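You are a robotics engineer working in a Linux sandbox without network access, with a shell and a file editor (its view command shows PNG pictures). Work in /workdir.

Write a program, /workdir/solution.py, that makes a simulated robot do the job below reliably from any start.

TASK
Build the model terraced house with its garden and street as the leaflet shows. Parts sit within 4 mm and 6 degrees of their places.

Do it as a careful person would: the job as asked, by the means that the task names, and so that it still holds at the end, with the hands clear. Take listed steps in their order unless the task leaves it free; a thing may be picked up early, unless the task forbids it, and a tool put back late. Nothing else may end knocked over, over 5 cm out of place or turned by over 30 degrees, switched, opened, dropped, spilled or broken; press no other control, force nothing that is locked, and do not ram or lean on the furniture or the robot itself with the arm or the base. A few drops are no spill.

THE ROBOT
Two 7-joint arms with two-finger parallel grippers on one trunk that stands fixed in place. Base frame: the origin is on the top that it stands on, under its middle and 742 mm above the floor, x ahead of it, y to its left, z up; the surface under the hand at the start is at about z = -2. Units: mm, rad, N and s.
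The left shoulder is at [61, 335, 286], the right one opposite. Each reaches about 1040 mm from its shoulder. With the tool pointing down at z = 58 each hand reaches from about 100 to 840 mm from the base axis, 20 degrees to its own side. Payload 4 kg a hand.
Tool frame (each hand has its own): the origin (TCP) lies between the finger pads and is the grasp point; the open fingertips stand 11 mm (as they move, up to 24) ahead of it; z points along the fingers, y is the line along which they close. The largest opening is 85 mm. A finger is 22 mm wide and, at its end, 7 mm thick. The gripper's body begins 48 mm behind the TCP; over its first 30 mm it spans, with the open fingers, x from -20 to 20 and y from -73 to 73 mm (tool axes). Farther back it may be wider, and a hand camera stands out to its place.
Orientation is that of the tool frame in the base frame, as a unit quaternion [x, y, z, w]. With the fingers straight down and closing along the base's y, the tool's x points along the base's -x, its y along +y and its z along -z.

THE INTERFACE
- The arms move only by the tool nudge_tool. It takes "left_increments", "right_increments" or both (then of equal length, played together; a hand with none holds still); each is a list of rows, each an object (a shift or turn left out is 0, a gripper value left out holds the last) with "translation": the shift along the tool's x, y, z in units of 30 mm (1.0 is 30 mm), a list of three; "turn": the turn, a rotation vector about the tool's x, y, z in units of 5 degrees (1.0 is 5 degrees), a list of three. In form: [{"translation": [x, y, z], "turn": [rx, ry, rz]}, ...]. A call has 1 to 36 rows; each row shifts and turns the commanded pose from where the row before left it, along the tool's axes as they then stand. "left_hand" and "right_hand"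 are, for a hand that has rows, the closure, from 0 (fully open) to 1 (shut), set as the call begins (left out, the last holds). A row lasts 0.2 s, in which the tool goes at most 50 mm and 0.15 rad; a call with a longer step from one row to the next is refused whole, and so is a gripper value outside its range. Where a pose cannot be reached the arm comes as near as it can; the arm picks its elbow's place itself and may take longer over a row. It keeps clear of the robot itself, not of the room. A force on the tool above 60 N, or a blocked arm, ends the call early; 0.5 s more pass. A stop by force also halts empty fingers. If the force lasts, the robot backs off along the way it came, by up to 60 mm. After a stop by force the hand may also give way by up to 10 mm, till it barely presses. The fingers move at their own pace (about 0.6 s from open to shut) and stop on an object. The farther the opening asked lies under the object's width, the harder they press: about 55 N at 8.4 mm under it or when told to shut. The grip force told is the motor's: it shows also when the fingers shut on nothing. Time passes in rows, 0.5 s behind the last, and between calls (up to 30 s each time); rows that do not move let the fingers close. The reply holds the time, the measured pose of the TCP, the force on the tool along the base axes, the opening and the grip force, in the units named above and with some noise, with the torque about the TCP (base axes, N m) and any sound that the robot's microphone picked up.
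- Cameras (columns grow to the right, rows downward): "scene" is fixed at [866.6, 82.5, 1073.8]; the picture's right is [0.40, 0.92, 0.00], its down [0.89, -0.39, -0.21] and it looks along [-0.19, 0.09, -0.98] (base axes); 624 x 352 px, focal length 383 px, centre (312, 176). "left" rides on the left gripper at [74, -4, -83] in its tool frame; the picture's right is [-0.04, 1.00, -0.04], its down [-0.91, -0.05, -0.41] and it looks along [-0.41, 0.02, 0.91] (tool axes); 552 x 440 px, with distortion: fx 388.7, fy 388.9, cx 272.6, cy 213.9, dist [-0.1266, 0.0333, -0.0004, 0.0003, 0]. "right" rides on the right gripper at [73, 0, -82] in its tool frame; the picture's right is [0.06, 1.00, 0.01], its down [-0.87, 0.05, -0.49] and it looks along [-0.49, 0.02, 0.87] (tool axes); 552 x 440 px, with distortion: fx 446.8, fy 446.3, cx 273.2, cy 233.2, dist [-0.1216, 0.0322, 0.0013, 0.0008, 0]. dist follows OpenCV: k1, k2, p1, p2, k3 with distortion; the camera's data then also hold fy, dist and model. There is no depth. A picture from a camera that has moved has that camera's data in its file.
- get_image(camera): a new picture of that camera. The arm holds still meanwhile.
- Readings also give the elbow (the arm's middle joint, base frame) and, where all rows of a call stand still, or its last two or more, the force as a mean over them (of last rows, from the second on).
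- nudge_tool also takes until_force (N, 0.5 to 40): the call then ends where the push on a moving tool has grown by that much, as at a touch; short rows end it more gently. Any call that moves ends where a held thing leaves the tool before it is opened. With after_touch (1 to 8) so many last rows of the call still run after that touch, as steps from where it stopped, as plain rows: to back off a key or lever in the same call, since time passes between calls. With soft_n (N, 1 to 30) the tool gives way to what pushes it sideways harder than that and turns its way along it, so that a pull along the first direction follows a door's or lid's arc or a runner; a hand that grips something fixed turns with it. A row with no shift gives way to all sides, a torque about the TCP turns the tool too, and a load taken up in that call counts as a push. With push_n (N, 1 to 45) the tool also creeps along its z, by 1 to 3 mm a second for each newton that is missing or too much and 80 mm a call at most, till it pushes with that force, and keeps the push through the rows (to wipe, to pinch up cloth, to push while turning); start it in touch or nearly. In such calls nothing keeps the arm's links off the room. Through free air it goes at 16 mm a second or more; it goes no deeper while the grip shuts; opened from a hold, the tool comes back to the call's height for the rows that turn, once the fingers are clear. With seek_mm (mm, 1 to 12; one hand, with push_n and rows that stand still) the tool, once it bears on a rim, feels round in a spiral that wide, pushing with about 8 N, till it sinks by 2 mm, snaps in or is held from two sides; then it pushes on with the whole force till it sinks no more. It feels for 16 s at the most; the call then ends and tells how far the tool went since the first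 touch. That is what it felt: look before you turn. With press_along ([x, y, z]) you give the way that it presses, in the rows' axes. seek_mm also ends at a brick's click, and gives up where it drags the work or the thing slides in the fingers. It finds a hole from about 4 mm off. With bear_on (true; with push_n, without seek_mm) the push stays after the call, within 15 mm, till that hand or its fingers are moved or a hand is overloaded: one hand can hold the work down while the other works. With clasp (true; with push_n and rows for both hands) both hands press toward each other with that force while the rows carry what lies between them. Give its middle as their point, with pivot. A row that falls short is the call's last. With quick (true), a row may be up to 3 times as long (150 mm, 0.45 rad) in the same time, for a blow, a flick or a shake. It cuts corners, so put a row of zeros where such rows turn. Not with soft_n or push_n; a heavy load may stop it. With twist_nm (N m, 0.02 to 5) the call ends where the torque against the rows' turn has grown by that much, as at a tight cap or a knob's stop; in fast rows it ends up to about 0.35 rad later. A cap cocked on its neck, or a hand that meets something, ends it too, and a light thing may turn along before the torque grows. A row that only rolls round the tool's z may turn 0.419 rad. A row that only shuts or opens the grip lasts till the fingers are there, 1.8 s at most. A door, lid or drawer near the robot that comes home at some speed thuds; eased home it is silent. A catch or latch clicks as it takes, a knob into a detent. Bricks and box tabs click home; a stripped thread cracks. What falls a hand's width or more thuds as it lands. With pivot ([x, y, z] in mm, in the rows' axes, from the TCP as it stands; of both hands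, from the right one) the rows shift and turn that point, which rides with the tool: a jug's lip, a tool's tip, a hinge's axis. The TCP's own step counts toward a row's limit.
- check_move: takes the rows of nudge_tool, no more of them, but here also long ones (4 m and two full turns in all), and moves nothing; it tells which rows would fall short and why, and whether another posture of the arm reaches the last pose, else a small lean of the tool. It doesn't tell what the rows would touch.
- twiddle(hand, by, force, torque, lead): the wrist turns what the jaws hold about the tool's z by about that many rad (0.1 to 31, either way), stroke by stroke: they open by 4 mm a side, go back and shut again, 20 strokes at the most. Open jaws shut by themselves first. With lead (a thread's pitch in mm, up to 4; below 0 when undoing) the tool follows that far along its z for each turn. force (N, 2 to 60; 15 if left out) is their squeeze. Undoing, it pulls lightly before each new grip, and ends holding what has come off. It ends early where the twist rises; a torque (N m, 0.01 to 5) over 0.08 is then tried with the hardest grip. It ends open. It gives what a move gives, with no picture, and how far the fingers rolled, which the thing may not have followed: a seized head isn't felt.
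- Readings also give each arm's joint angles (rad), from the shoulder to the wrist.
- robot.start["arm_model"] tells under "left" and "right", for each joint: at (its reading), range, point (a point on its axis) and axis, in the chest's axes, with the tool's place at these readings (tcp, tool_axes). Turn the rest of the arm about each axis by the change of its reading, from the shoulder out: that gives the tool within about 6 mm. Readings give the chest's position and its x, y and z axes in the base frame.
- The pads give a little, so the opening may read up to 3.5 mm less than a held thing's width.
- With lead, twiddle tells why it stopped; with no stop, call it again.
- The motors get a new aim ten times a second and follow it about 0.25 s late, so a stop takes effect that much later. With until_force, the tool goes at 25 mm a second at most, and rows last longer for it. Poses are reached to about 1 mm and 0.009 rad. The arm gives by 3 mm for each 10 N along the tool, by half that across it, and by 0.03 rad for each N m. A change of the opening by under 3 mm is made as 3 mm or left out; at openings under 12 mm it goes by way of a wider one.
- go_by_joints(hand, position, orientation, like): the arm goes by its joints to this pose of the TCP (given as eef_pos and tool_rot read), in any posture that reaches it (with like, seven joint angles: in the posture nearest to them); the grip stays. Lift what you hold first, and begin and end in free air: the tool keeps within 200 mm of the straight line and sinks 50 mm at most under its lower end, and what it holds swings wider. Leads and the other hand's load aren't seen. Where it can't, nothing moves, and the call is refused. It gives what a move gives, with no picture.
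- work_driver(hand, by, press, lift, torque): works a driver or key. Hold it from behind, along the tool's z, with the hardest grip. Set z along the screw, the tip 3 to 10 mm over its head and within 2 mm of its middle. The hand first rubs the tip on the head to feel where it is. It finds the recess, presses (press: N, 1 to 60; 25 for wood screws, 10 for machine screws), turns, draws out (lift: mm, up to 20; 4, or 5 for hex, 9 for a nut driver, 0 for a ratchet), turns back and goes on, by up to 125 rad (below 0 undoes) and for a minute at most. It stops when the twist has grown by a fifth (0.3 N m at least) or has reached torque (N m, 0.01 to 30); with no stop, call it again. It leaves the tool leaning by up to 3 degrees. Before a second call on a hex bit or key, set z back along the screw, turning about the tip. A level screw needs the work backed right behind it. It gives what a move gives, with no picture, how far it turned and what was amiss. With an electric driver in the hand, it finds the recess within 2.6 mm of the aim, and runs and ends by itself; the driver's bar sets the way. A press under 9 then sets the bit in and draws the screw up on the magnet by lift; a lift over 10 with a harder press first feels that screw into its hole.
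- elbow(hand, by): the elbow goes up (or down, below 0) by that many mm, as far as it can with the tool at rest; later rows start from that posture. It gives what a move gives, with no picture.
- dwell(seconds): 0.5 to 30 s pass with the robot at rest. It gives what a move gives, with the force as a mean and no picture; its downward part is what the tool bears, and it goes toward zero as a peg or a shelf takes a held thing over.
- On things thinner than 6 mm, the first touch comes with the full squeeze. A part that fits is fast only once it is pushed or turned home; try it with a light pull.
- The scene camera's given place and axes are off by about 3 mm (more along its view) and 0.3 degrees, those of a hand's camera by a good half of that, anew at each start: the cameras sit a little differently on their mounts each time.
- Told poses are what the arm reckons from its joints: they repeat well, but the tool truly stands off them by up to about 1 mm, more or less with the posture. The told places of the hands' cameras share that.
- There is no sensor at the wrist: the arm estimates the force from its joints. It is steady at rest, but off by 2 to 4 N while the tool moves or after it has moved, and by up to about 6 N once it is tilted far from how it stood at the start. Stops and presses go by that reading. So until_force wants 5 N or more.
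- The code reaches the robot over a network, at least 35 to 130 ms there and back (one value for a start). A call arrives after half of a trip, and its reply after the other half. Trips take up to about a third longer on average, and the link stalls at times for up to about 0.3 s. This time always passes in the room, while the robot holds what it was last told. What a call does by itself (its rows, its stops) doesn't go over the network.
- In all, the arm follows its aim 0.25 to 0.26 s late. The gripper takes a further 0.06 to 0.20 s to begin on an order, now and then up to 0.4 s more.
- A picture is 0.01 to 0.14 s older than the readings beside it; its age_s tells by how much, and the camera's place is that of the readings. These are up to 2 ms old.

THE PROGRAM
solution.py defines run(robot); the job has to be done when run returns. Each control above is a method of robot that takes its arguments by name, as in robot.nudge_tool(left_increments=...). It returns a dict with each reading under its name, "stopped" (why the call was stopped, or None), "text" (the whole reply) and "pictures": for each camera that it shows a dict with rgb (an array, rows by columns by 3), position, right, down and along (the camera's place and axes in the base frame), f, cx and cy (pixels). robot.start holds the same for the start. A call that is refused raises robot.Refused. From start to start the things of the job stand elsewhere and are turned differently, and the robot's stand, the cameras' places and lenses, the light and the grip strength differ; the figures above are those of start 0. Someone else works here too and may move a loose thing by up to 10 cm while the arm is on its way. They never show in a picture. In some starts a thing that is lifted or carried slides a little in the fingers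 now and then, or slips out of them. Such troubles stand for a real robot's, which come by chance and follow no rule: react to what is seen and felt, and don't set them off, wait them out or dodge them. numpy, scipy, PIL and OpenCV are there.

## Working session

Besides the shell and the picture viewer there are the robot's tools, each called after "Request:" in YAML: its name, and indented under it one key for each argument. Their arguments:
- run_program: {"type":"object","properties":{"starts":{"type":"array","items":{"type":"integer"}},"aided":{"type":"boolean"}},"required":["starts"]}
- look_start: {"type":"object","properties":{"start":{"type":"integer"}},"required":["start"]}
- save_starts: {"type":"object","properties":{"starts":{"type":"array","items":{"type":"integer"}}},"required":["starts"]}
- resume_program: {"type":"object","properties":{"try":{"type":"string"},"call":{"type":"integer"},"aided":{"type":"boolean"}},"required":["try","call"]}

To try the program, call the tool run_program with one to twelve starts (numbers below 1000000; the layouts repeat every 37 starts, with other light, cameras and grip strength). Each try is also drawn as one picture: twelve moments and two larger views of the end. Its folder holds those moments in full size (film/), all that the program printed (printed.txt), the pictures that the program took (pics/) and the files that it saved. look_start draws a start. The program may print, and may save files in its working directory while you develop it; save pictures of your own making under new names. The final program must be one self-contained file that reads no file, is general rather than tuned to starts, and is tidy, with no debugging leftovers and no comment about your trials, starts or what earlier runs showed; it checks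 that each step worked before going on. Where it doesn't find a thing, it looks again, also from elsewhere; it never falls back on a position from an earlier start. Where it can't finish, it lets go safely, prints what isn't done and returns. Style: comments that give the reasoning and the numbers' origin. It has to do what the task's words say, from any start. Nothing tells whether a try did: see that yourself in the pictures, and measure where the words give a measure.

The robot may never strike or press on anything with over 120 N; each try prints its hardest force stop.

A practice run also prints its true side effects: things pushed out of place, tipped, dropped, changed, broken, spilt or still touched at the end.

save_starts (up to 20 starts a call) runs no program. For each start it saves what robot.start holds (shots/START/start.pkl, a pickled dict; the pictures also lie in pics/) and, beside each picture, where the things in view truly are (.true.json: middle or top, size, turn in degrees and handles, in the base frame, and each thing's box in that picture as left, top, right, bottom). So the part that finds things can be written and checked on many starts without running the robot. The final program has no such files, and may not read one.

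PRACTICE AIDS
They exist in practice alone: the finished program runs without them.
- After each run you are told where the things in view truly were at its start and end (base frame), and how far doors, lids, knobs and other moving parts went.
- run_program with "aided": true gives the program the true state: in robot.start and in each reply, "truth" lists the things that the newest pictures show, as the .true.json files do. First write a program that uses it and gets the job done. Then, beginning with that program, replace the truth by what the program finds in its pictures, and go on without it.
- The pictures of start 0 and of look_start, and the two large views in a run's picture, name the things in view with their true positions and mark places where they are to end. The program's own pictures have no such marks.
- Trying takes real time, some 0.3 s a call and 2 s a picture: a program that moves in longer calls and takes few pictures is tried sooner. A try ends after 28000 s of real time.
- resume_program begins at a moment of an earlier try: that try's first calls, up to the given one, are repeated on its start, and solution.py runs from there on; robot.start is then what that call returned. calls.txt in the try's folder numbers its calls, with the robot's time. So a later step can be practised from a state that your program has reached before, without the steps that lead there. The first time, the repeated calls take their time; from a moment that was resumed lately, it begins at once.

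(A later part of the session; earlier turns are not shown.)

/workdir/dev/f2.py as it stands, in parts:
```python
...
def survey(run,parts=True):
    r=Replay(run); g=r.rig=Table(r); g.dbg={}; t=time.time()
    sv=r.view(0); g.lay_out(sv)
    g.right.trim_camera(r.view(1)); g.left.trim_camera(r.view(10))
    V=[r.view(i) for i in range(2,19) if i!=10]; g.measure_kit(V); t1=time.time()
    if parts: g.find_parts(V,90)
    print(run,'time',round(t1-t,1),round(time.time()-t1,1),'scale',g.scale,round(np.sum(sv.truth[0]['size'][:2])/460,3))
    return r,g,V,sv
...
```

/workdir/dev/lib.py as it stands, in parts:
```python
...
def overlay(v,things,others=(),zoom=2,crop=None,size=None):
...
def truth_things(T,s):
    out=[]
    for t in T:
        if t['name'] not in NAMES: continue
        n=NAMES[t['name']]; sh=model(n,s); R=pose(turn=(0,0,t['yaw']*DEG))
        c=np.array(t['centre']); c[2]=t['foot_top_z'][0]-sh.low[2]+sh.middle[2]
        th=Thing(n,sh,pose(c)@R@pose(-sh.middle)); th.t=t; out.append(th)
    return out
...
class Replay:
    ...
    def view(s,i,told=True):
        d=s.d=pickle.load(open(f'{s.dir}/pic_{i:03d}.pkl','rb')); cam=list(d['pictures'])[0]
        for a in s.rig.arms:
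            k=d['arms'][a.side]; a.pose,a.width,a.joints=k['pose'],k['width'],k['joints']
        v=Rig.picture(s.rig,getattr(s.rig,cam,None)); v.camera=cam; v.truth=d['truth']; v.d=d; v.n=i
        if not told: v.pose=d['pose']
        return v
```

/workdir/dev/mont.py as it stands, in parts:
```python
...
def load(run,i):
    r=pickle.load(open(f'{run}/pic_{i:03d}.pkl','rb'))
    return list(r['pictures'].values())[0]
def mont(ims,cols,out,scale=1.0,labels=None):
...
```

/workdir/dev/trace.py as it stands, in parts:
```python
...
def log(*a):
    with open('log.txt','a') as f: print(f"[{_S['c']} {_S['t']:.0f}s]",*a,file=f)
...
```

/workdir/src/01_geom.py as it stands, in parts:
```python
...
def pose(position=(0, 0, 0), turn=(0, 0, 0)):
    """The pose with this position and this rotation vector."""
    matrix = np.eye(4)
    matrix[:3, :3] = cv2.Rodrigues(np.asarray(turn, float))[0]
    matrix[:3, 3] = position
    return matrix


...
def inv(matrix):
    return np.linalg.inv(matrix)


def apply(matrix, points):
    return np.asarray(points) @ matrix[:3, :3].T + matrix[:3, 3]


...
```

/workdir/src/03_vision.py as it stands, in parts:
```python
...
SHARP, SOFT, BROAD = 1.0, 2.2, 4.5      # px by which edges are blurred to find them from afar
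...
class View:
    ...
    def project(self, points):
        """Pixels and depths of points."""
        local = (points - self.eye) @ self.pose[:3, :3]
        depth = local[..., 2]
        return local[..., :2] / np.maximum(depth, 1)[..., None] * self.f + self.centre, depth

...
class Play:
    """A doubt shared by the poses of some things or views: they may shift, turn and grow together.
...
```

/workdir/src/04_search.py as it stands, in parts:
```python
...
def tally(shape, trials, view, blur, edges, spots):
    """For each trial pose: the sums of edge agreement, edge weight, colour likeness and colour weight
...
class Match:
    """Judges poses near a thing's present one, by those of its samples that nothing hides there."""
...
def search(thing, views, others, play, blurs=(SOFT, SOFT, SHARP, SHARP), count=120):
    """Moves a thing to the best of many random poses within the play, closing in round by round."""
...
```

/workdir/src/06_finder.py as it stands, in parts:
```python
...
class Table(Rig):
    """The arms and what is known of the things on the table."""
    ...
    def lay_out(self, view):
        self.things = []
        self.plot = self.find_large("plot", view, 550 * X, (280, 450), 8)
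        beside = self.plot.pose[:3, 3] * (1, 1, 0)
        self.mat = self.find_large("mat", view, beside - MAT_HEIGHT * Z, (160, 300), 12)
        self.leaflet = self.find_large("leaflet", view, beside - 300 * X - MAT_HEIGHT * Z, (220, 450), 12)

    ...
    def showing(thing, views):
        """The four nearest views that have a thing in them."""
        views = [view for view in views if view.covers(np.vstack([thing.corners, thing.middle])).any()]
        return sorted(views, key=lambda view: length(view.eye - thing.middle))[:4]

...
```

```bash
cd /workdir && cat src/05_arms.py src/06_finder.py
```

```text
# ---------------------------------------------------------------------------------------------
# The arms
# ---------------------------------------------------------------------------------------------

def line(start, end, step=40.0, laps=0):
    """Poses, a row apart, along a straight line. The tool's z swings the shortest way while the
    tool rolls about it, with `laps` full turns added."""
    axis = np.cross(start[:3, 2], end[:3, 2])
    swing = unit(axis) * np.arctan2(length(axis), start[:3, 2] @ end[:3, 2])
    roll = turn_between(pose(turn=swing) @ start, end) @ end[:3, 2] + 2 * np.pi * laps
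    shift = end[:3, 3] - start[:3, 3]
    count = int(np.ceil(max(length(shift) / step, np.hypot(length(swing), roll) / 0.14, 1)))
    shares = np.arange(1, count + 1)[:, None] / count
    path = poses(np.zeros(3), shares * swing) @ start @ poses(np.zeros(3), shares * roll * Z)
    path[:, :3, 3] = start[:3, 3] + shares * shift
    return list(path)


def pointing(position, z_axis, x_hint):
    """The pose with this z axis whose x axis is nearest to the hint."""
    y_axis = unit(np.cross(z_axis, x_hint))
    return frame(position, np.cross(y_axis, unit(z_axis)), y_axis, unit(z_axis))


class Arm:
    """One arm: its readings, its kinematics, its camera and what it holds."""

    def __init__(self, side, start):
        self.side, told = side, start["arm_model"][side]
        chest = frame(start["chest position"], *start["chest axes"])
        self.zero, self.limits = np.array(told["at"]), np.array(told["range"]).T
        self.points, self.axes = apply(chest, told["point"]), unit(rotate(chest, told["axis"]))
        self.tool = squared(chest @ frame(told["tcp"], *told["tool_axes"]))
        self.shoulder, self.wrist = self.points[1], apply(inv(self.tool), self.points[5])
        bones = length(np.diff(self.points[[1, 3, 5]], axis=0))
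        self.span = bones.sum() - 12                     # the elbow stays bent by some 20 degrees
        self.links = [Shape([(turned([(52, -45), (52, bone + 45)], sides=8), "white")], pitch=50) for bone in bones]
        self.mount = inv(self.tool) @ View(start["pictures"][side]).pose
        self.trim = np.eye(4)                            # from the camera's told pose to its true one
        self.load = self.hold = None                     # the part held, and its pose in the tool frame
        self.read(start)

    def read(self, reply):
        turn = Rotation.from_quat(reply[self.side + "_tool_rot"]).as_rotvec()
        self.pose = pose(reply[self.side + "_eef_pos"], turn)
        self.joints = np.array(reply[self.side + "_joint angles"])
        self.width, self.force = reply[self.side + "_width"], np.array(reply[self.side + "_ft_force"])

    def forward(self, joints):
        """The tool's pose, a point on each joint's axis, and those axes."""
        turns = poses(np.zeros(3), self.axes * (joints - self.zero)[:, None])
        turns[:, :3, 3] = self.points - (turns[:, :3, :3] @ self.points[..., None])[..., 0]
        chain = np.array(list(itertools.accumulate(turns, np.matmul)))
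        points, axes = (chain[:, :3, :3] @ np.dstack([self.points, self.axes])).transpose(2, 0, 1)
        return chain[-1] @ self.tool, points + chain[:, :3, 3], axes

    def stretch(self, tools):
        """By how much the wrist would lie beyond the arm's span; negative within it."""
        return length(tools[..., :3, :3] @ self.wrist + tools[..., :3, 3] - self.shoulder) - self.span

    def follow(self, joints, path):
        """The joint angles along a path, or None where the arm cannot follow it. Like the robot, this
        changes the angles as little as it can."""
        if self.stretch(np.array(path)).max() > 2:
            return None
        postures = []
        for target in path:
            for _ in range(8):
                tool, points, axes = self.forward(joints)
                miss = np.r_[(target - tool)[:3, 3] / 1000, turn_between(tool, target)]
                rates = np.vstack([np.cross(axes, tool[:3, 3] - points).T / 1000, axes.T])
                joints = joints + rates.T @ np.linalg.solve(rates @ rates.T + 1e-5 * np.eye(6), miss)
                if length(miss) < 0.01:
                    break
            if length(miss) >= 0.01 or min((joints - self.limits[0]).min(), (self.limits[1] - joints).min()) < 0.05:
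                return None
            postures.append(joints)
        return postures

    def hand(self, tool=None, width=None):
        return Thing("hand", hand_shape(round(self.width if width is None else width)),
                     self.pose if tool is None else tool)

    def body(self, tool=None, joints=None):
        """The hand, the two long links and the load, now or at another pose."""
        hand = self.hand(tool)
        ends = self.forward(self.joints if joints is None else joints)[1][[1, 3, 5]]
        links = [Thing("link", link, pointing(a, b - a, Y)) for link, a, b in zip(self.links, ends, ends[1:])]
        return [hand, *links] + ([self.load.at(hand.pose @ self.hold)] if self.load else [])

    def within_reach(self, tool):
        """The pose, drawn level toward the shoulder as far as the arm's span needs."""
        inward = pose(5 * unit((self.shoulder - tool[:3, 3]) * (1, 1, 0)))
        for _ in range(80):
            tool = inward @ tool if self.stretch(tool) > -5 else tool
        return tool

    def trim_camera(self, view):
        """Corrects the camera's told place, which is off by up to 4 mm, by where it sees the pads."""
        pads, view.hands = Thing("pads", pads_shape(self.width), self.pose), []
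        search(pads, [view], [], Play([], self.pose, 2, 0), (BROAD, BROAD, SOFT, SOFT, SHARP, SHARP), 300)
        fit([pads], [view], [Play([pads], self.pose, 2, 0)], reaches=(3, 2, 2, 1.5))
        self.trim = self.trim @ inv(view.pose) @ self.pose @ inv(pads.pose) @ view.pose

    def looking(self, eye, target, heading):
        """The tool pose that puts the camera at `eye`, with the target a little above the picture's
        middle (clear of the fingers) and the picture's top toward `heading`."""
        camera = pointing(eye, target - eye, np.cross(target - eye, heading)) @ pose(turn=-4 * DEG * X)
        return camera @ inv(self.mount)


class Rig:
    """Both arms, moving among the things that are known."""

    ROOM = 14.0                                          # mm kept clear on the way

    def __init__(self, robot):
        self.robot, self.things = robot, []
        self.arms = self.left, self.right = Arm("left", robot.start), Arm("right", robot.start)

    def other(self, arm):
        return self.left if arm is self.right else self.right

    def obstacles(self, *but):
        return [thing for thing in self.things if thing not in (*but, self.left.load, self.right.load)]

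    def note(self, reply):
        for arm in self.arms:
            arm.read(reply)
        return reply["stopped"]

    def picture(self, arm=None):
        """A new view from an arm's camera, or from the scene camera."""
        camera = arm.side if arm else "scene"
        view = View(self.robot.get_image(camera=camera)["pictures"][camera])
        if arm:
            arm.pose = view.pose @ inv(arm.mount)        # told with one more digit than the quaternion
            view.arm, view.pose = arm, view.pose @ arm.trim
            view.hands = [arm.hand(), *self.other(arm).body()[:3]]
        else:
            view.hands = [*self.left.body()[:3], *self.right.body()[:3]]
        return view

    def move(self, arm, path, **options):
        """Takes the tool through the poses, a row each. Returns why it stopped early, or None."""
        steps = [inv(a) @ b for a, b in zip([arm.pose, *path], path)]
        rows = [{"translation": (step[:3, 3] / 30).tolist(),
                 "turn": (turn_between(np.eye(4), step) / (5 * DEG)).tolist()} for step in steps]
        for first in range(0, len(rows), 36):
            stopped = self.note(self.robot.nudge_tool(**{arm.side + "_increments": rows[first:first + 36]}, **options))
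            if stopped:
                return stopped
        return None

    def set_width(self, arm, width):
        self.move(arm, [arm.pose], **{arm.side + "_hand": float(np.clip(1 - width / WIDEST, 0, 1))})

    def room(self, arm, tool, joints, enough=ROOM):
        """The narrowest gap between an arm, with its load, and the things and the other arm."""
        things, partner = self.obstacles(), self.other(arm).body()
        for piece in arm.body(tool, joints):
            # The robot's own guard keeps the arms farther apart than they need be.
            enough = piece.gap(partner, piece.gap(things, enough) + 15) - 15
        return enough

    def route(self, arm, goal):
        """A clear path to a pose: straight, or else up, across and down, as low as will do."""
        start, lowest = arm.pose, max(arm.pose[2, 3], goal[2, 3])
        ways = [[start, goal]]
        for height, upright in itertools.product(np.arange(lowest, max(lowest + 60, 430), 50), (False, True)):
            ends = [pointing(end[:3, 3], -Z, end[:3, 0]) if upright else end for end in (start, goal)]
            ways.append([arm.within_reach(raised(end, height - end[2, 3])) for end in ends])
        at_start = self.room(arm, start, arm.joints)
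        for (up, over), laps in itertools.product(ways, (0, 1, -1)):
            # The arm follows late and cuts corners, so the path rests for a row at each.
            path = line(start, up) + [up] + line(up, over, laps=laps) + [over] + line(over, goal, 30)
            path = line(start, goal, laps=laps) if up is start else path
            postures = arm.follow(arm.joints, path)
            if not postures:
                continue
            at_goal = self.room(arm, goal, postures[-1])
            if at_goal < 2:
                return None
            checks = [(tool, joints) for a, b, joints in zip([start, *path], path, postures) for tool in line(a, b, 14)]
            if all(self.room(arm, tool, joints) >= min(self.ROOM, *[
                    gap - 1 + 0.1 * length((tool - end)[:3, 3]) for gap, end in ((at_start, start), (at_goal, goal))])
                   for tool, joints in checks[::4] + checks):
                return path
        return None

    def travel(self, arm, goal):
        """Takes the tool to a pose by a clear path. Says whether it got there."""
        path = self.route(arm, goal)
        return bool(path) and not self.move(arm, path) and near(arm.pose, goal, 4, 2)

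    def rest_posture(self, arm):
        """Elbow up, fingers down, the wrist in the middle of its range, the hand high on its own side."""
        outward = np.sign(arm.shoulder[1] * arm.axes[0, 2])
        return np.array([0.1 * outward, 0.3, 0, 1.42, 0, 1.42, 0])

    def straighten(self, arm):
        """Goes to the rest posture by the joints, out of whatever posture the arm is in."""
        joints = self.rest_posture(arm)
        tool = arm.forward(joints)[0]
        self.note(self.robot.go_by_joints(hand=arm.side, position=tool[:3, 3].tolist(), like=joints.tolist(),
                                          orientation=Rotation.from_matrix(tool[:3, :3]).as_quat().tolist()))

    def park(self, arm):
        return self.travel(arm, arm.forward(self.rest_posture(arm))[0])

    def look_down(self, arm, target, height):
        """A view of a point from above; the camera leans from the robot's side where it has to."""
        outward = unit((target - arm.shoulder) * (1, 1, 0))
        for _ in range(2):
            for back, higher in itertools.product((0, 50, 100, 160, 230), (0, 60, 120)):
                eye = target + (height + higher) * Z - back * outward
                if self.travel(arm, arm.looking(eye, target, X + outward * back / 50)):
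                    self.move(arm, [arm.pose])
                    return self.picture(arm)
            self.park(self.other(arm))
        return None


# ---------------------------------------------------------------------------------------------
# Finding the things
# ---------------------------------------------------------------------------------------------

class Unfinished(Exception):
    """Something stands in the way of the job that the program cannot put right."""


# What the kit holds. Large things are looked for first, so that none is taken for a smaller one.
KIT = {"roof": 1, "long wall": 4, "plain wall": 4, "bay window": 1, "bay roof": 1, "railing": 2, "pillar box": 1,
       "stack": 1, "path": 1, "tree": 1, "lamp": 1, "pot": 2}
LONG_WALLS = ("door wall", "yard wall", "window wall", "window wall")
FOUND = 0.25


class Table(Rig):
    """The arms and what is known of the things on the table."""

    def __init__(self, robot):
        super().__init__(robot)
        self.scale = 0.96                                # the middle of the kit's sizes, till measured
        self.plot = self.mat = self.leaflet = None

    def find_large(self, name, view, middle, half_sides, step):
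        """Roughly finds the plot, the mat or the leaflet in the scene camera's view."""
        shape = model(name, 1.0 if name == "leaflet" else self.scale)
        trials = sweep(shape, [view], lattice(*half_sides, step) + middle,
                       spun(shape, np.eye(4), 2 * np.pi, 1.4 * step), SOFT if step < 10 else BROAD, 6)
        found = [Thing(name, shape, where) for where in trials]
        for thing in found:
            play = Play([], thing.pose, (6, 6, 3), (0, 0, 1.5), 0.02 * (name != "leaflet"))
            thing.merit = search(thing, [view], self.things, play, (BROAD, SOFT, SOFT, SHARP, SHARP))
        self.things.append(max(found, key=lambda thing: thing.merit))
        return self.things[-1]

    def lay_out(self, view):
        self.things = []
        self.plot = self.find_large("plot", view, 550 * X, (280, 450), 8)
        beside = self.plot.pose[:3, 3] * (1, 1, 0)
        self.mat = self.find_large("mat", view, beside - MAT_HEIGHT * Z, (160, 300), 12)
        self.leaflet = self.find_large("leaflet", view, beside - 300 * X - MAT_HEIGHT * Z, (220, 450), 12)

    def measure_kit(self, views):
        """Fits the plot, the mat and the leaflet to the hands' views. The plot gives the kit's size."""
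        plot, mat, leaflet = self.plot, self.mat, self.leaflet
        rounds = (BROAD, BROAD, SOFT, SOFT, SHARP, SHARP)
        for spread in (1.0, 0.3):
            search(plot, views, [], Play([], plot.pose, 7 * spread, (0, 0, spread), 0.015 * spread), rounds, 250)
        # The pads have fixed where each camera sits; it may yet be turned a little about them.
        mounts = [Play([view for view in views if view.arm is arm], inv(arm.mount), 0.3, 0.2, own=True)
                  for arm in self.arms]
        fit([plot], views, [Play([plot], plot.pose, 3, (0, 0, 1), 0.02)]
            + mounts + [Play([view], view.pose, 0.2, 0.02) for view in views], reaches=(3, 2, 2, 1.5))
        for arm, mount in zip(self.arms, mounts):
            arm.trim = arm.trim @ mount.change
        self.scale = round(self.scale * length(plot.pose[:3, 0]), 4)
        for thing in (plot, mat):
            thing.shape, thing.pose = model(thing.name, self.scale), squared(thing.pose)
        mat.pose[2, 3] = plot.corners[:, 2].min()
        leaflet.pose[2, 3] = mat.corners[:, 2].min()
        for spread in (1.0, 0.3):
            search(mat, views, [plot], Play([], mat.pose, (8 * spread, 8 * spread, 0), (0, 0, spread)), rounds)
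            search(leaflet, views, [plot], Play([], leaflet.pose, (15 * spread, 40 * spread, 0), (0, 0, 4 * spread)),
                   rounds, 300)
        self.things.append(Thing("table", Shape([(box(900, 900, (-30, 0)), "wood")], pitch=100), leaflet.pose.copy()))

    def past_rim(self, points):
        """How far points lie outside the mat, seen from above; negative on it."""
        return (np.abs(apply(inv(self.mat.pose), points)) - self.mat.shape.high)[..., :2].max(-1)

    def on_ground(self, points):
        """The points on the mat, or on the table beside it, that lie under these."""
        points = np.array(points, float)
        points[..., 2] = self.mat.pose[2, 3] - MAT_HEIGHT * self.scale * (self.past_rim(points) > 0)
        return points

    def resting_play(self, thing, mm):
        """The play of a part on the ground. It may be tilted if it is on the mat's rim or has fallen."""
        rim = self.past_rim(thing.corners)
        tilts = rim.min() < 1 < rim.max() or thing.pose[2, 2] < np.cos(1.5 * DEG)
        turn = mm / thing.shape.radius / DEG
        return Play([thing], pose(thing.middle), (mm, mm, mm if tilts else 0.4), (turn * tilts, turn * tilts, turn))

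    def candidates(self, name, views, places, attitudes, others, wanted):
        """Likely poses for a part, best first, that none of the other things has taken."""
        shape, found = model(name, self.scale), []
        for other in others:
            local = apply(inv(other.pose), places + 5 * Z)
            inside = ((local > other.shape.low) & (local < other.shape.high)).all(1)
            inside[inside] = other.shape.outside(local[inside]) < -1
            places = places[~inside]
        for attitude in attitudes:
            span = period(name) if attitude[2, 2] > 0.999 else 2 * np.pi
            found += [Thing(name, shape, where) for where in
                      sweep(shape, views, places, spun(shape, attitude, span, 5), wanted=wanted)]
        for thing in found:
            thing.merit = search(thing, self.showing(thing, views), others, self.resting_play(thing, 2), (SOFT,) * 3, 60)
        return sorted(found, key=lambda thing: -thing.merit)

    @staticmethod
    def showing(thing, views):
        """The four nearest views that have a thing in them."""
        views = [view for view in views if view.covers(np.vstack([thing.corners, thing.middle])).any()]
        return sorted(views, key=lambda view: length(view.eye - thing.middle))[:4]

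    def refine(self, thing, views):
        others, views = self.obstacles(thing), self.showing(thing, views)
        search(thing, views, others, self.resting_play(thing, 1.5))
        fit([thing], views, [self.resting_play(thing, 1.5)], others, (3, 2, 2))
        thing.merit = likelihood(thing, views, others)

    def find_parts(self, views, beyond):
        """Looks for the parts not found yet, on the mat and so far beyond it."""
        places = self.on_ground(apply(self.mat.pose, lattice(*(self.mat.shape.high[:2] + beyond), 4)))
        for name, count in self.missing().items():
            found = self.candidates(name, views, places, [np.eye(4)], self.things, 4 + 5 * count)
            dbg = []
            for thing in found:
                if not any(thing.overlaps(other) for other in self.things if other.name not in ("mat", "table")):
                    dbg.append(thing.merit)
                    if count and thing.merit > FOUND:
                        self.things.append(thing)
                        self.refine(thing, views)
                        count -= 1
            self.dbg[name] = dbg

    def missing(self):
        names = ["long wall" if thing.name in LONG_WALLS else thing.name for thing in self.things]
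        return {name: count - names.count(name) for name, count in KIT.items() if names.count(name) < count}
```

```bash
cd /workdir && cat dev/lib.py dev/trace.py dev/e5.py dev/f2.py dev/mont.py
```

```text
import glob, pickle, sys, time
for _f in sorted(glob.glob('/workdir/src/*.py')): exec(compile(open(_f).read(),_f,'exec'))
from mont import mont
np.set_printoptions(precision=2,suppress=True,linewidth=160)
def oldview(run,i,start,width=85.2):
    r=pickle.load(open(f'/workdir/runs/{run}/pic_{i:03d}.pkl','rb')); h,p=list(r['pictures'].items())[0]
    s=pickle.load(open(f'/workdir/shots/{start}/start.pkl','rb'))
    v=View(p); v.camera=h; v.truth=r.get('truth')
    if h!='scene':
        T=pose(s[h+'_eef_pos'],Rotation.from_quat(s[h+'_tool_rot']).as_rotvec())
        v.mount=inv(T)@View(s['pictures'][h]).pose
        v.tool=v.pose@inv(v.mount); v.hands=[Thing('hand',hand_shape(width),v.tool)]
    return v
def overlay(v,things,others=(),zoom=2,crop=None,size=None):
    P=[]
    for t in things:
        pts,st=v.outline(t,[*things,*others]); P.append(v.project(pts)[0])
    P=np.vstack(P); lo=np.zeros(2); hi=v.size
    if crop is not None:
        Q=P if crop is True else v.project(apply(crop.pose,crop.shape.corners))[0]
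        if len(Q):
            c=(Q.min(0)+Q.max(0))/2; r=min((Q.max(0)-Q.min(0)).max()/2+12,300); lo=c-r; hi=c+r
            if size: zoom=size/(2*r)
    M=np.array([[zoom,0,-lo[0]*zoom],[0,zoom,-lo[1]*zoom]])
    im=cv2.warpAffine(v.rgb,M,tuple(np.round((hi-lo)*zoom).astype(int)),flags=cv2.INTER_CUBIC)
    for p in (P-lo)*zoom: cv2.circle(im,tuple(np.round(p*16).astype(int)),14,(0,255,255),-1,cv2.LINE_AA,4)
    return im
NAMES={'model house plot':'plot','yard wall':'yard wall','front door wall':'door wall','two window wall':'window wall','plain brick wall':'plain wall','bay window':'bay window','bay roof':'bay roof','slate roof':'roof','chimney stack':'stack','chimney pot':'pot','tiled path':'path','garden railing':'railing'}
SC=[.992,.937,.945,.963,.940,.996,.988,.926,.943,.975,.963,.978]
def truth_things(T,s):
    out=[]
    for t in T:
        if t['name'] not in NAMES: continue
        n=NAMES[t['name']]; sh=model(n,s); R=pose(turn=(0,0,t['yaw']*DEG))
        c=np.array(t['centre']); c[2]=t['foot_top_z'][0]-sh.low[2]+sh.middle[2]
        th=Thing(n,sh,pose(c)@R@pose(-sh.middle)); th.t=t; out.append(th)
    return out
def ortho(V,T,xs,ys,z=0,res=1.0,grid=50):
    gx,gy=np.meshgrid(np.arange(*xs,res),np.arange(*ys,res)[::-1]); P=apply(T,np.stack([gx,gy,gx*0+z],-1).reshape(-1,3))
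    best=np.full(len(P),1e9); out=np.zeros((len(P),3),np.uint8)
    for v in V:
        ok=v.covers(P); px=v.project(P)[0]; d=length((P-v.eye)[:,:2])+1000*((px[:,1]>270)&(abs(px[:,0]-296)>120))*(v.camera!='scene')+500*(v.camera=='scene')
        k=ok&(d<best); best[k]=d[k]
        out[k]=cv2.remap(v.rgb,px.reshape(*gx.shape,2).astype(np.float32),None,cv2.INTER_LINEAR).reshape(-1,3)[k]
    im=out.reshape(*gx.shape,3).copy()
    for x in range(-1000,1001,grid):
        u=int((x-xs[0])/res); cv2.line(im,(u,0),(u,8),(255,255,0),1); cv2.putText(im,str(x),(u+2,20),0,0.4,(255,255,0),1)
        w=int((ys[1]-x)/res); cv2.line(im,(0,w),(8,w),(255,255,0),1); cv2.putText(im,str(x),(10,w+4),0,0.4,(255,255,0),1)
        for y in range(-1000,1001,grid): cv2.circle(im,(u,int((ys[1]-y)/res)),1,(255,255,0),-1)
    return im
class Replay:
    def __init__(s,run):
        s.dir=glob.glob(f'/workdir/runs/{run}')[0]; s.start=pickle.load(open(s.dir+'/start.pkl','rb')); s.rig=Rig(s); s.count=len(glob.glob(s.dir+'/pic_*.pkl'))
    def get_image(s,camera): return s.d
    def view(s,i,told=True):
        d=s.d=pickle.load(open(f'{s.dir}/pic_{i:03d}.pkl','rb')); cam=list(d['pictures'])[0]
        for a in s.rig.arms:
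            k=d['arms'][a.side]; a.pose,a.width,a.joints=k['pose'],k['width'],k['joints']
        v=Rig.picture(s.rig,getattr(s.rig,cam,None)); v.camera=cam; v.truth=d['truth']; v.d=d; v.n=i
        if not told: v.pose=d['pose']
        return v

# ---- development only ----
import pickle as _pk, time as _tm, traceback as _tb
np.set_printoptions(precision=2,suppress=True,linewidth=200)
_T0=_tm.time(); _S={'n':0,'t':0,'c':0,'truth':None}
def log(*a):
    with open('log.txt','a') as f: print(f"[{_S['c']} {_S['t']:.0f}s]",*a,file=f)
class _Spy:
    def __init__(s,r): s.r=r; s.start=r.start; s.Refused=r.Refused
    def __getattr__(s,n):
        def call(**k):
            r=getattr(s.r,n)(**k); _S['c']+=1; _S['t']=r.get('time_s',_S['t']); _S['truth']=r.get('truth',_S['truth']); _S['last']=r
            if n!='get_image':
                h=k.get('hand') or ('left' if 'left_increments' in k else 'right')
                with open('moves.txt','a') as f: print(_S['c'],_S['t'],n[:5],h[0],len(k.get(h+'_increments',[])),{a:b for a,b in k.items() if not isinstance(b,list)},r[h+'_eef_pos'],'F',r[h+'_ft_force'],'w',r[h+'_width'],r[h+'_grasp_force'],'q',np.array(r[h+'_joint angles']),r['stopped'] or '',[l for l in r['text'].split('\n') if 'sound' in l or 'heard' in l] or '',file=f)
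            return r
        return call
_pic=Rig.picture
def _picture(self,arm=None):
    v=_pic(self,arm); r=_S['last']; v.n=_S['n']
    _pk.dump(dict(pictures=r['pictures'],truth=r.get('truth'),pose=v.pose,call=_S['c'],things=[(t.name,t.pose) for t in self.things],scale=getattr(self,'scale',1),
        arms={a.side:dict(pose=a.pose,width=a.width,joints=a.joints,hold=a.hold,load=a.load and a.load.name) for a in self.arms}),open(f"pic_{_S['n']:03d}.pkl",'wb')); _S['n']+=1
    return v
Rig.picture=_picture
_run=run
def run(robot):
    _pk.dump(robot.start,open('start.pkl','wb')); _S['truth']=robot.start.get('truth')
    try: _run(_Spy(robot))
    except Exception: log(_tb.format_exc()); print(_tb.format_exc()[-600:])
    print(f"real {_tm.time()-_T0:.0f} cpu {_tm.process_time():.0f} sim {_S['t']:.0f} pics {_S['n']}")

def grid(xs,ys,z,step): return np.array(list(itertools.product(np.arange(*xs,step),np.arange(*ys,step),[z])))
def yaws(a): return poses((0,0,0),np.outer(a*DEG,Z))
def run(robot):
    g=Rig(robot)
    for a in g.arms[::-1]: g.straighten(a)
    v=g.picture()
    for name,sc,G,A in (('plot',0.96,grid((300,800),(-300,500),10,8),yaws(np.arange(0,360,4.))),('mat',0.96,grid((300,800),(-300,500),0,12),yaws(np.arange(0,360,2.))),('leaflet',1,grid((100,500),(-400,500),-5,12),yaws(np.arange(30,150,3.)))):
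        sh=model(name,sc); C=[Thing(name,sh,p) for p in sweep(sh,[v],G,A,SOFT if name=='plot' else BROAD,wanted=5)]
        m=[search(c,[v],g.things,Play([],c.pose,(6,6,3),(0,0,1.5),0.02*(sc<1)),(BROAD,SOFT,SOFT,SHARP,SHARP)) for c in C]; g.things.append(C[np.argmax(m)])
    mat=g.things[1]
    for arm,xs in ((g.right,(-400,-270,-140,-10)),(g.left,(440,300,160,20))):
        g.set_width(arm,50); g.picture(arm); g.set_width(arm,WIDEST)
        for x,y in [(x,100) for x in xs]+[(x,-100) for x in xs[::-1]]:
            t=_tm.process_time(); v=g.look_down(arm,apply(mat.pose,(x,y,0)),335); log(arm.side,x,y,v and v.eye,round(_tm.process_time()-t,1))
        g.park(arm)
    import os; log(os.cpu_count(),os.uname())
from lib import *
def survey(run,parts=True):
    r=Replay(run); g=r.rig=Table(r); g.dbg={}; t=time.time()
    sv=r.view(0); g.lay_out(sv)
    g.right.trim_camera(r.view(1)); g.left.trim_camera(r.view(10))
    V=[r.view(i) for i in range(2,19) if i!=10]; g.measure_kit(V); t1=time.time()
    if parts: g.find_parts(V,90)
    print(run,'time',round(t1-t,1),round(time.time()-t1,1),'scale',g.scale,round(np.sum(sv.truth[0]['size'][:2])/460,3))
    return r,g,V,sv
def compare(g,V):
    T={}
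    for v in V:
        for t in v.truth: T[t['name'],round(t['centre'][0]/8),round(t['centre'][1]/8)]=t
    for t in T.values():
        n=NAMES.get(t['name'],t['name']); c=np.array(t['centre'])
        C=[x for x in g.things if x.name==n or (x.name=='long wall' and n in LONG_WALLS) or x.name in n]
        if not C: print('  NONE',t); continue
        x=min(C,key=lambda x:length(x.middle-c)); p=period(x.name)/DEG; dy=(np.arctan2(x.pose[1,0],x.pose[0,0])/DEG-t['yaw']+p/2)%p-p/2 if p else 0
        tilt=np.arccos(min(1,x.pose[2,2]))/DEG
        if length(x.middle-c)>3 or abs(dy)>2 or abs(tilt-t['tilt'])>2: print('  OFF',n,c,x.middle-c,round(dy,1),round(tilt,1),t['tilt'],round(x.merit,2))
if __name__=='__main__':
    ims=[]
    for st in sys.argv[2:]:
        r,g,V,sv=survey(f'008_start{st}'); compare(g,[sv]+V)
        print('  ',' '.join(f"{n[:7]}:{d[KIT[n]-1]:.2f}/{(d+[0])[KIT[n]]:.2f}".replace('0.','.') for n,d in g.dbg.items() if len(d)>=KIT[n]),flush=True)
        pickle.dump(([(t.name,t.pose) for t in g.things],g.scale,[a.trim for a in g.arms]),open(f'../tmp/w{st}.pkl','wb'))
        for t in g.things:
            if t.name in ('tree','lamp','pillar box','railing','leaflet'): ims.append(overlay((g.showing(t,V)+V)[t.name!='leaflet'],[t],g.things,crop=True,size=260))
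    mont(ims,6,f'../tmp/{sys.argv[1]}.png')
import cv2, numpy as np, pickle, sys
def load(run,i):
    r=pickle.load(open(f'{run}/pic_{i:03d}.pkl','rb'))
    return list(r['pictures'].values())[0]
def mont(ims,cols,out,scale=1.0,labels=None):
    ims=[cv2.resize(np.ascontiguousarray(i),None,fx=scale,fy=scale,interpolation=cv2.INTER_CUBIC if scale>1 else cv2.INTER_AREA) for i in ims]
    H=max(i.shape[0] for i in ims); W=max(i.shape[1] for i in ims)
    ims=[cv2.copyMakeBorder(i,0,H-i.shape[0],0,W-i.shape[1],cv2.BORDER_CONSTANT) for i in ims]
    if labels:
        for im,l in zip(ims,labels):
            cv2.putText(im,str(l),(4,18),0,0.6,(0,0,0),3); cv2.putText(im,str(l),(4,18),0,0.6,(255,255,0),1)
    while len(ims)%cols: ims.append(np.zeros_like(ims[0]))
    cv2.imwrite(out,np.vstack([np.hstack(ims[i:i+cols]) for i in range(0,len(ims),cols)])[:,:,::-1])
if __name__=='__main__':
    run=sys.argv[1]; cols=int(sys.argv[2]); sc=float(sys.argv[3]); idx=[int(a) for a in sys.argv[4:]]
    mont([load(run,i)['rgb'] for i in idx],cols,'tmp/a.png',sc,idx)
```

```bash
cd /workdir && python3 dev/mont.py runs/007_start0 1 2 0 && cp tmp/a.png tmp/b.png && python3 dev/mont.py runs/008_start39 4 0.85 2 3 4 5 6 7 8 9 11 12 13 14 15 16 17 18
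```

```text
(no output)
```

View /workdir/tmp/b.png

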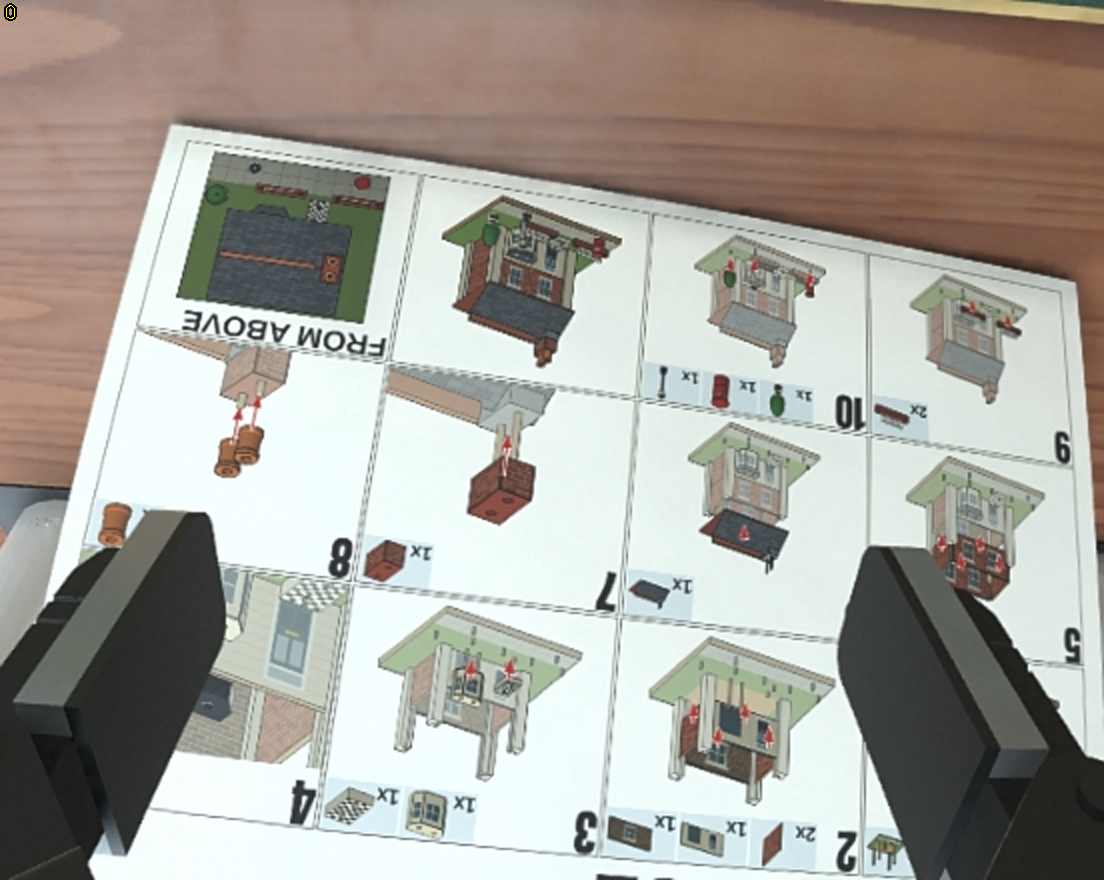

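View /workdir/tmp/a.png

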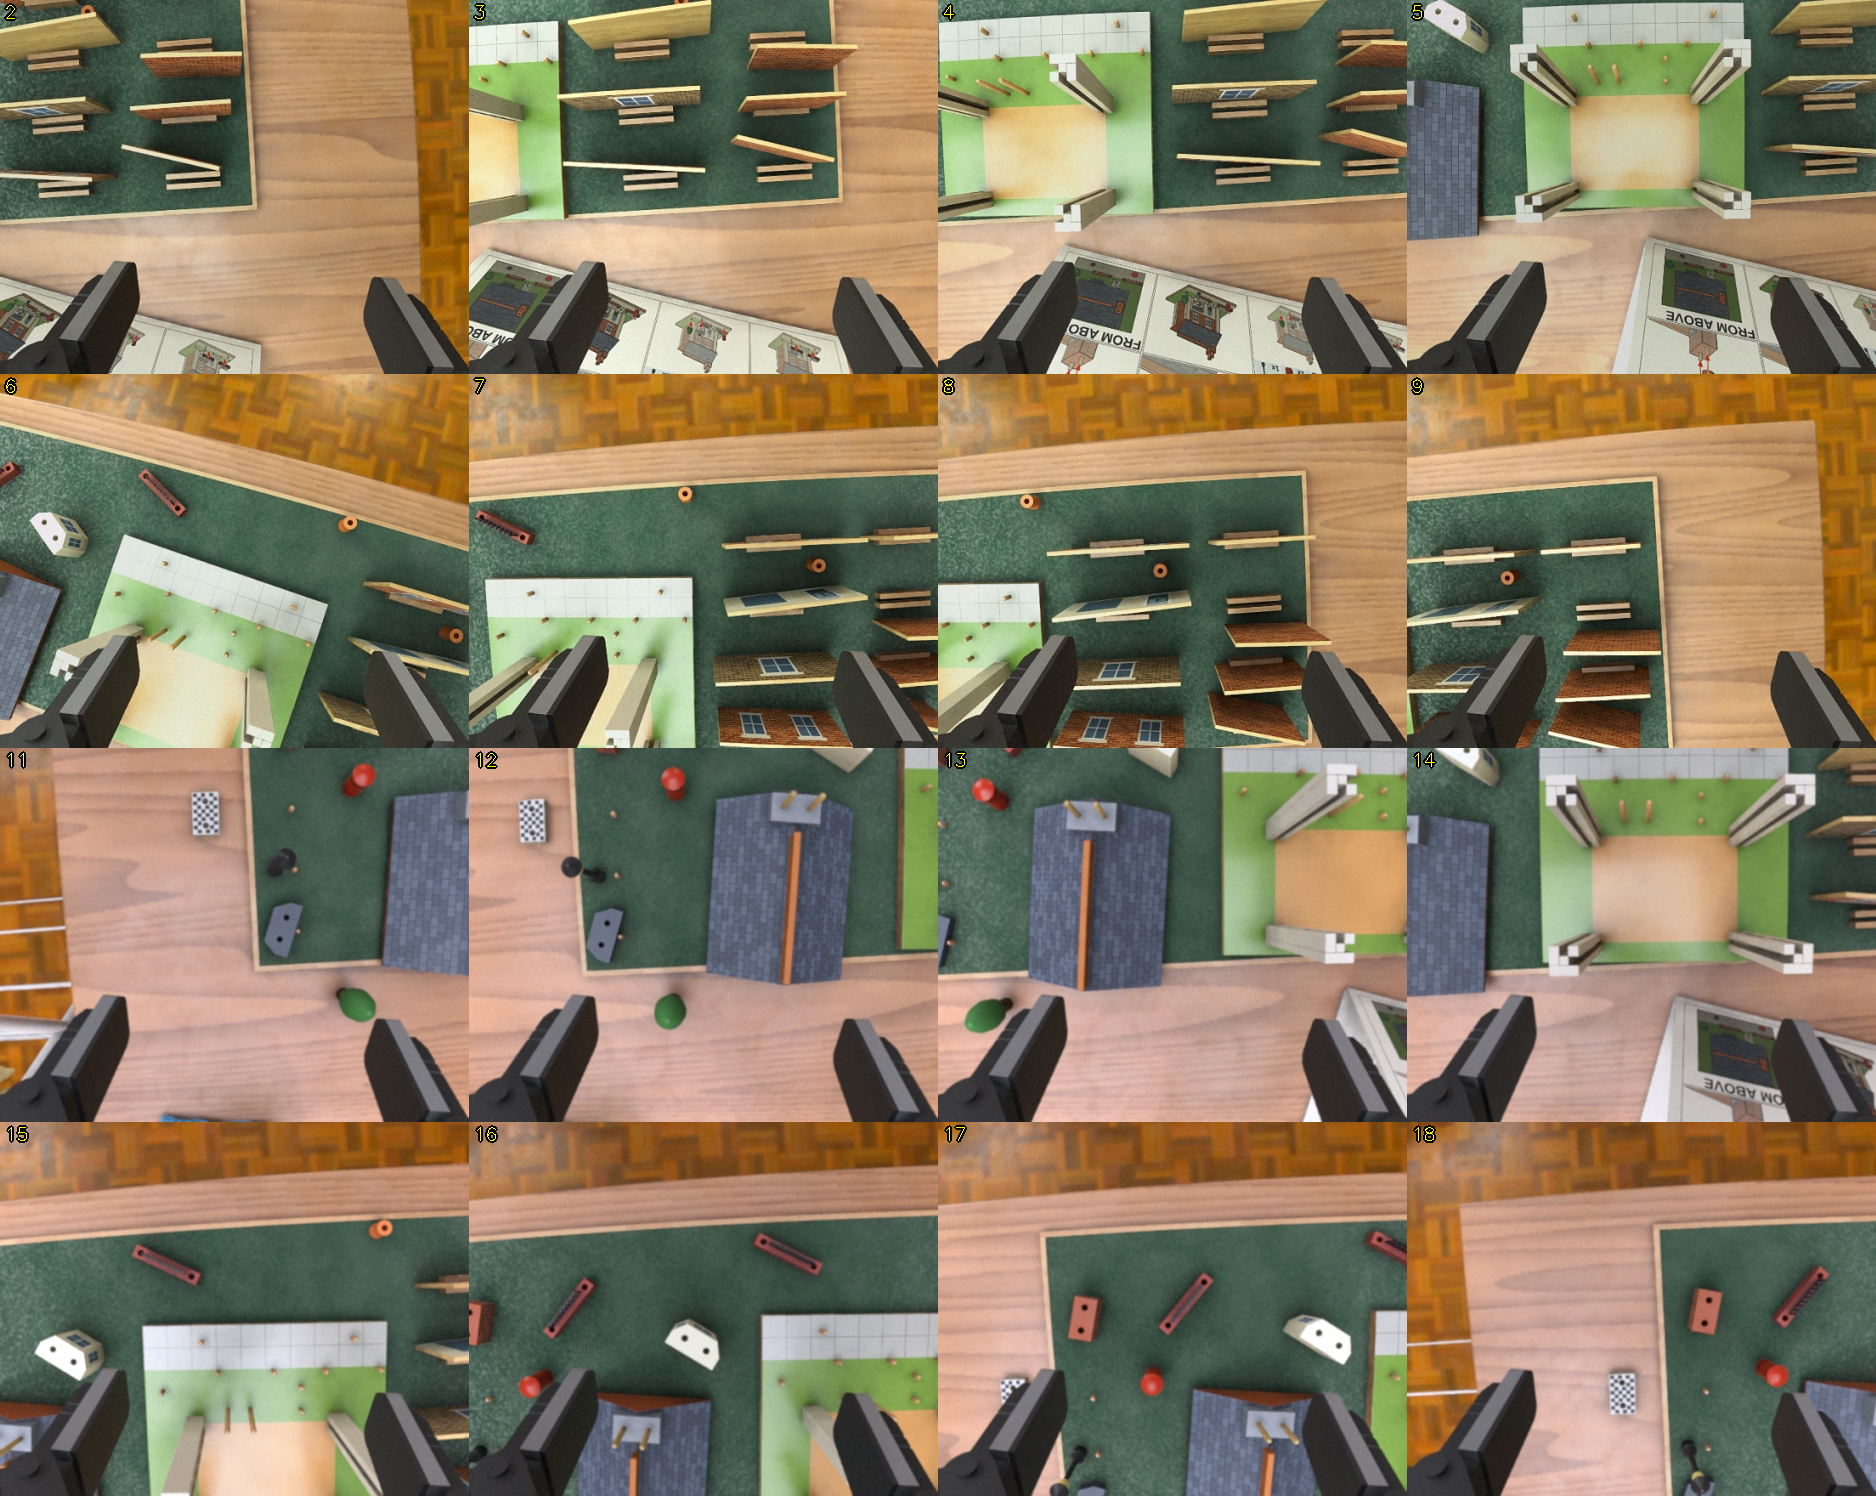

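```bash
cd /workdir/dev && export OMP_NUM_THREADS=1 && cat > k2.py <<'E'
from f2 import *
for st in sys.argv[1:]:
    r,g,V,sv=survey(f'008_start{st}',False)
    print([a.trim[:3,3] for a in g.arms],g.plot.pose[:3,3],g.mat.pose[:3,3])
    T={}
    for v in [sv]+V:
        for t in v.truth: T[t['name'],round(t['centre'][0]/8),round(t['centre'][1]/8)]=t
    TT=truth_things(T.values(),g.scale); ims=[]
    for t in TT:
        if 'wall' in t.name: continue
        W=g.showing(t,V); p0=t.pose.copy(); search(t,W,TT,Play([],t.pose,1,(0,0,1)))
        m=Match(t,W,TT); out=[]
        for b in (SHARP,SOFT):
            s=sum(tally(t.shape,t.pose[None],v,b,e,sp) for v,e,sp in m.samples)[:,0]; out+=[s[0]/s[1],s[2]/s[3]]
        v,e,sp=m.samples[0]; px=v.project(apply(t.pose,t.shape.spots[sp]))[0].round().astype(int); c=np.log(v.rgb[px[:,1],px[:,0]]+10.)
        print(t.name,np.array(out),(t.pose-p0)[:3,3],np.percentile(c[:,0]-c[:,1],[10,90]),np.percentile(c[:,2]-c[:,1],[10,90]),np.percentile(np.exp(c.mean(1))-10,[10,90]))
        ims.append(overlay(W[0],[t],TT,crop=True,size=300))
    mont(ims,5,'../tmp/a.png')
E
python3 k2.py 39
```

```text
008_start39 time 4.9 0.0 scale 0.946 0.946
[array([ 0.11, -1.38,  1.42]), array([-0.07, -2.17,  2.91])] [523.96 168.5   17.  ] [576.65  37.98   7.54]
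plot [0.66 0.93 0.72 0.93] [-0.12  0.55  0.89] [-0.23  0.15] [-0.6  -0.06] [ 95.92 195.07]
bay window [0.79 1.   0.85 1.  ] [ 0.36 -0.2  -0.3 ] [-0.02  0.03] [-0.13 -0.02] [ 90.96 233.63]
bay roof [0.61 0.98 0.69 0.98] [ 0.68  0.15 -0.3 ] [-0.11 -0.05] [0.08 0.15] [ 78.52 116.31]
roof [0.52 0.96 0.66 0.96] [-1.65  0.65  0.44] [-0.1   0.41] [-0.37  0.19] [ 77.6  123.01]
stack [0.71 0.98 0.74 0.98] [ 0.69  0.22 -1.1 ] [0.33 0.53] [-0.21 -0.13] [ 66.64 125.01]
pot [0.68 0.88 0.81 0.88] [ 0.65 -0.07 -0.73] [0.26 0.55] [-0.98 -0.4 ] [ 58.36 171.86]
pot [0.74 0.8  0.81 0.8 ] [0.72 0.08 0.85] [0.33 0.47] [-0.55 -0.34] [ 38.08 124.52]
path [0.5  0.98 0.56 0.98] [ 0.96  0.35 -0.49] [-0.01  0.12] [-0.05  0.07] [105.59 204.16]
railing [0.68 0.85 0.78 0.85] [1.19 0.35 1.22] [0.26 0.53] [-0.07  0.07] [63.52 93.66]
```

View /workdir/tmp/a.png

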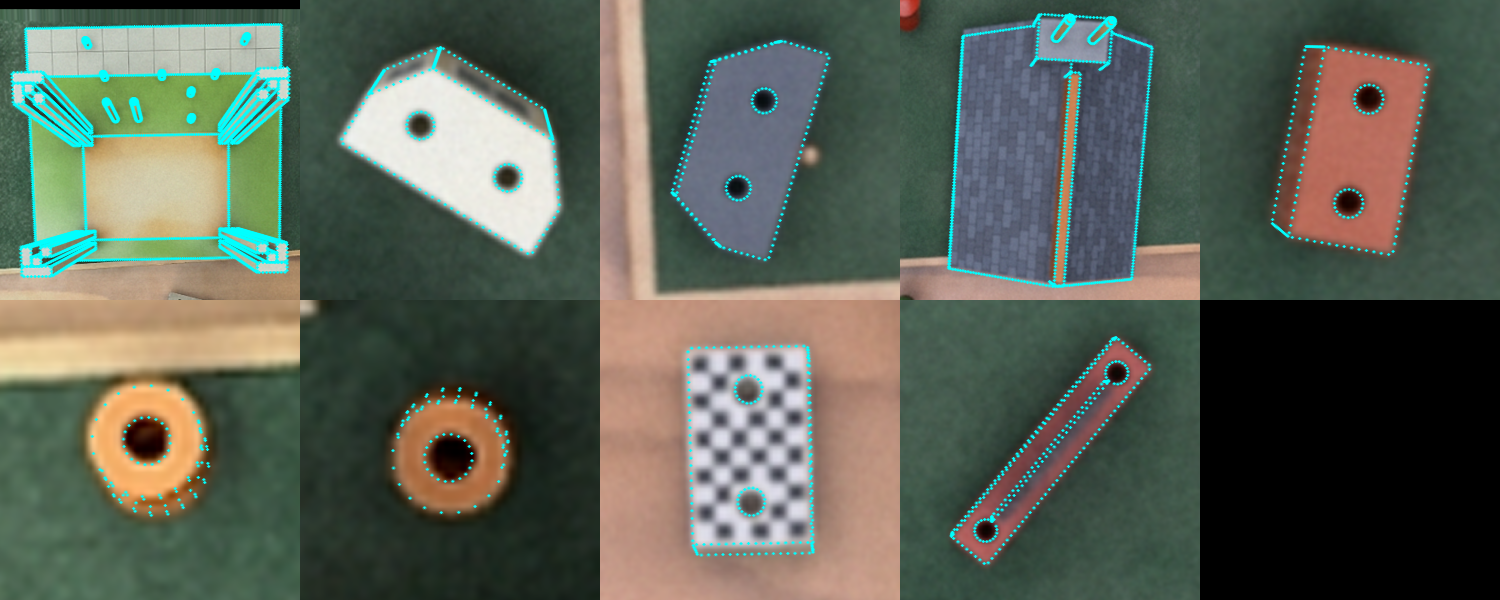

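```bash
cd /workdir/dev && export OMP_NUM_THREADS=1 && cat > k3.py <<'E'
from lib import *
ims=[]
for st in range(37,49):
    r=Replay(f'008_start{st}'); g=r.rig=Table(r); sv=r.view(0); g.lay_out(sv)
    W=dict(pickle.load(open(f'../tmp/w{st}.pkl','rb'))[0])
    print(st,'plot in mat',apply(inv(W['mat']),W['plot'][:3,3]),'first mat',apply(inv(W['mat']),g.mat.pose[:3,3]),'leaflet',apply(inv(W['mat']),W['leaflet'][:3,3]),apply(inv(W['leaflet']),g.leaflet.pose[:3,3]),np.array([t.merit for t in g.things]))
    if st in (39,43,48): ims+=[overlay(sv,g.things,zoom=1),r.view(1).rgb,r.view(10).rgb]
mont(ims,3,'../tmp/a.png')
E
python3 k3.py
```

```text
37 plot in mat [-1.45 25.3   9.93] first mat [-20.64   2.34  -5.58] leaflet [-180.3   254.88   -7.44] [10.18  8.74 -3.57] [0.27 0.29 0.59]
38 plot in mat [16.37 33.61  9.36] first mat [-0.59  6.28 -2.88] leaflet [-147.47  255.44   -7.02] [2.12 5.32 0.76] [0.24 0.34 0.48]
39 plot in mat [133.28  45.27   9.46] first mat [ 10.75   6.33 -11.99] leaflet [-80.2  252.26  -7.09] [ 8.63  4.25 -2.28] [0.25 0.18 0.45]
40 plot in mat [ 1.23 17.68  9.63] first mat [-0.68  5.06 -6.77] leaflet [-32.09 213.79  -7.22] [1.58 4.9  6.04] [0.23 0.36 0.53]
41 plot in mat [14.93 38.21  9.4 ] first mat [ -0.18 -15.24  -0.95] leaflet [-204.3   237.3    -7.05] [ 4.52 -8.1   1.44] [0.31 0.13 0.53]
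42 plot in mat [-21.05  34.43   9.96] first mat [ 1.01  4.67 -5.59] leaflet [-125.12  233.91   -7.47] [8.76 6.58 1.75] [0.3  0.39 0.62]
43 plot in mat [158.99  39.49   9.89] first mat [-4.42 -7.55  5.15] leaflet [ 66.87 209.8   -7.42] [ 6.81 -6.03  1.31] [0.26 0.21 0.52]
44 plot in mat [23.69 28.73  9.28] first mat [13.95  7.7  -6.2 ] leaflet [-123.11  197.3    -6.96] [2.51 4.71 6.22] [0.29 0.31 0.57]
45 plot in mat [-3.37 35.79  9.43] first mat [-6.7   8.4  -5.68] leaflet [-169.23  227.37   -7.08] [-6.69 10.08  2.06] [0.28 0.38 0.53]
46 plot in mat [ -7.75 -42.26   9.77] first mat [22.91 -2.86 -2.7 ] leaflet [ 191.97 -246.46   -7.33] [-8.94 10.07  1.95] [0.23 0.23 0.45]
47 plot in mat [-22.02  35.95   9.63] first mat [ 2.17  3.6  -8.92] leaflet [-150.34  231.94   -7.22] [-0.28 12.24 -1.2 ] [0.21 0.32 0.49]
48 plot in mat [ 4.53 62.15  9.79] first mat [-4.73  2.22 -5.42] leaflet [-130.02  243.51   -7.34] [-4.94  4.96  1.45] [0.24 0.37 0.5 ]
```

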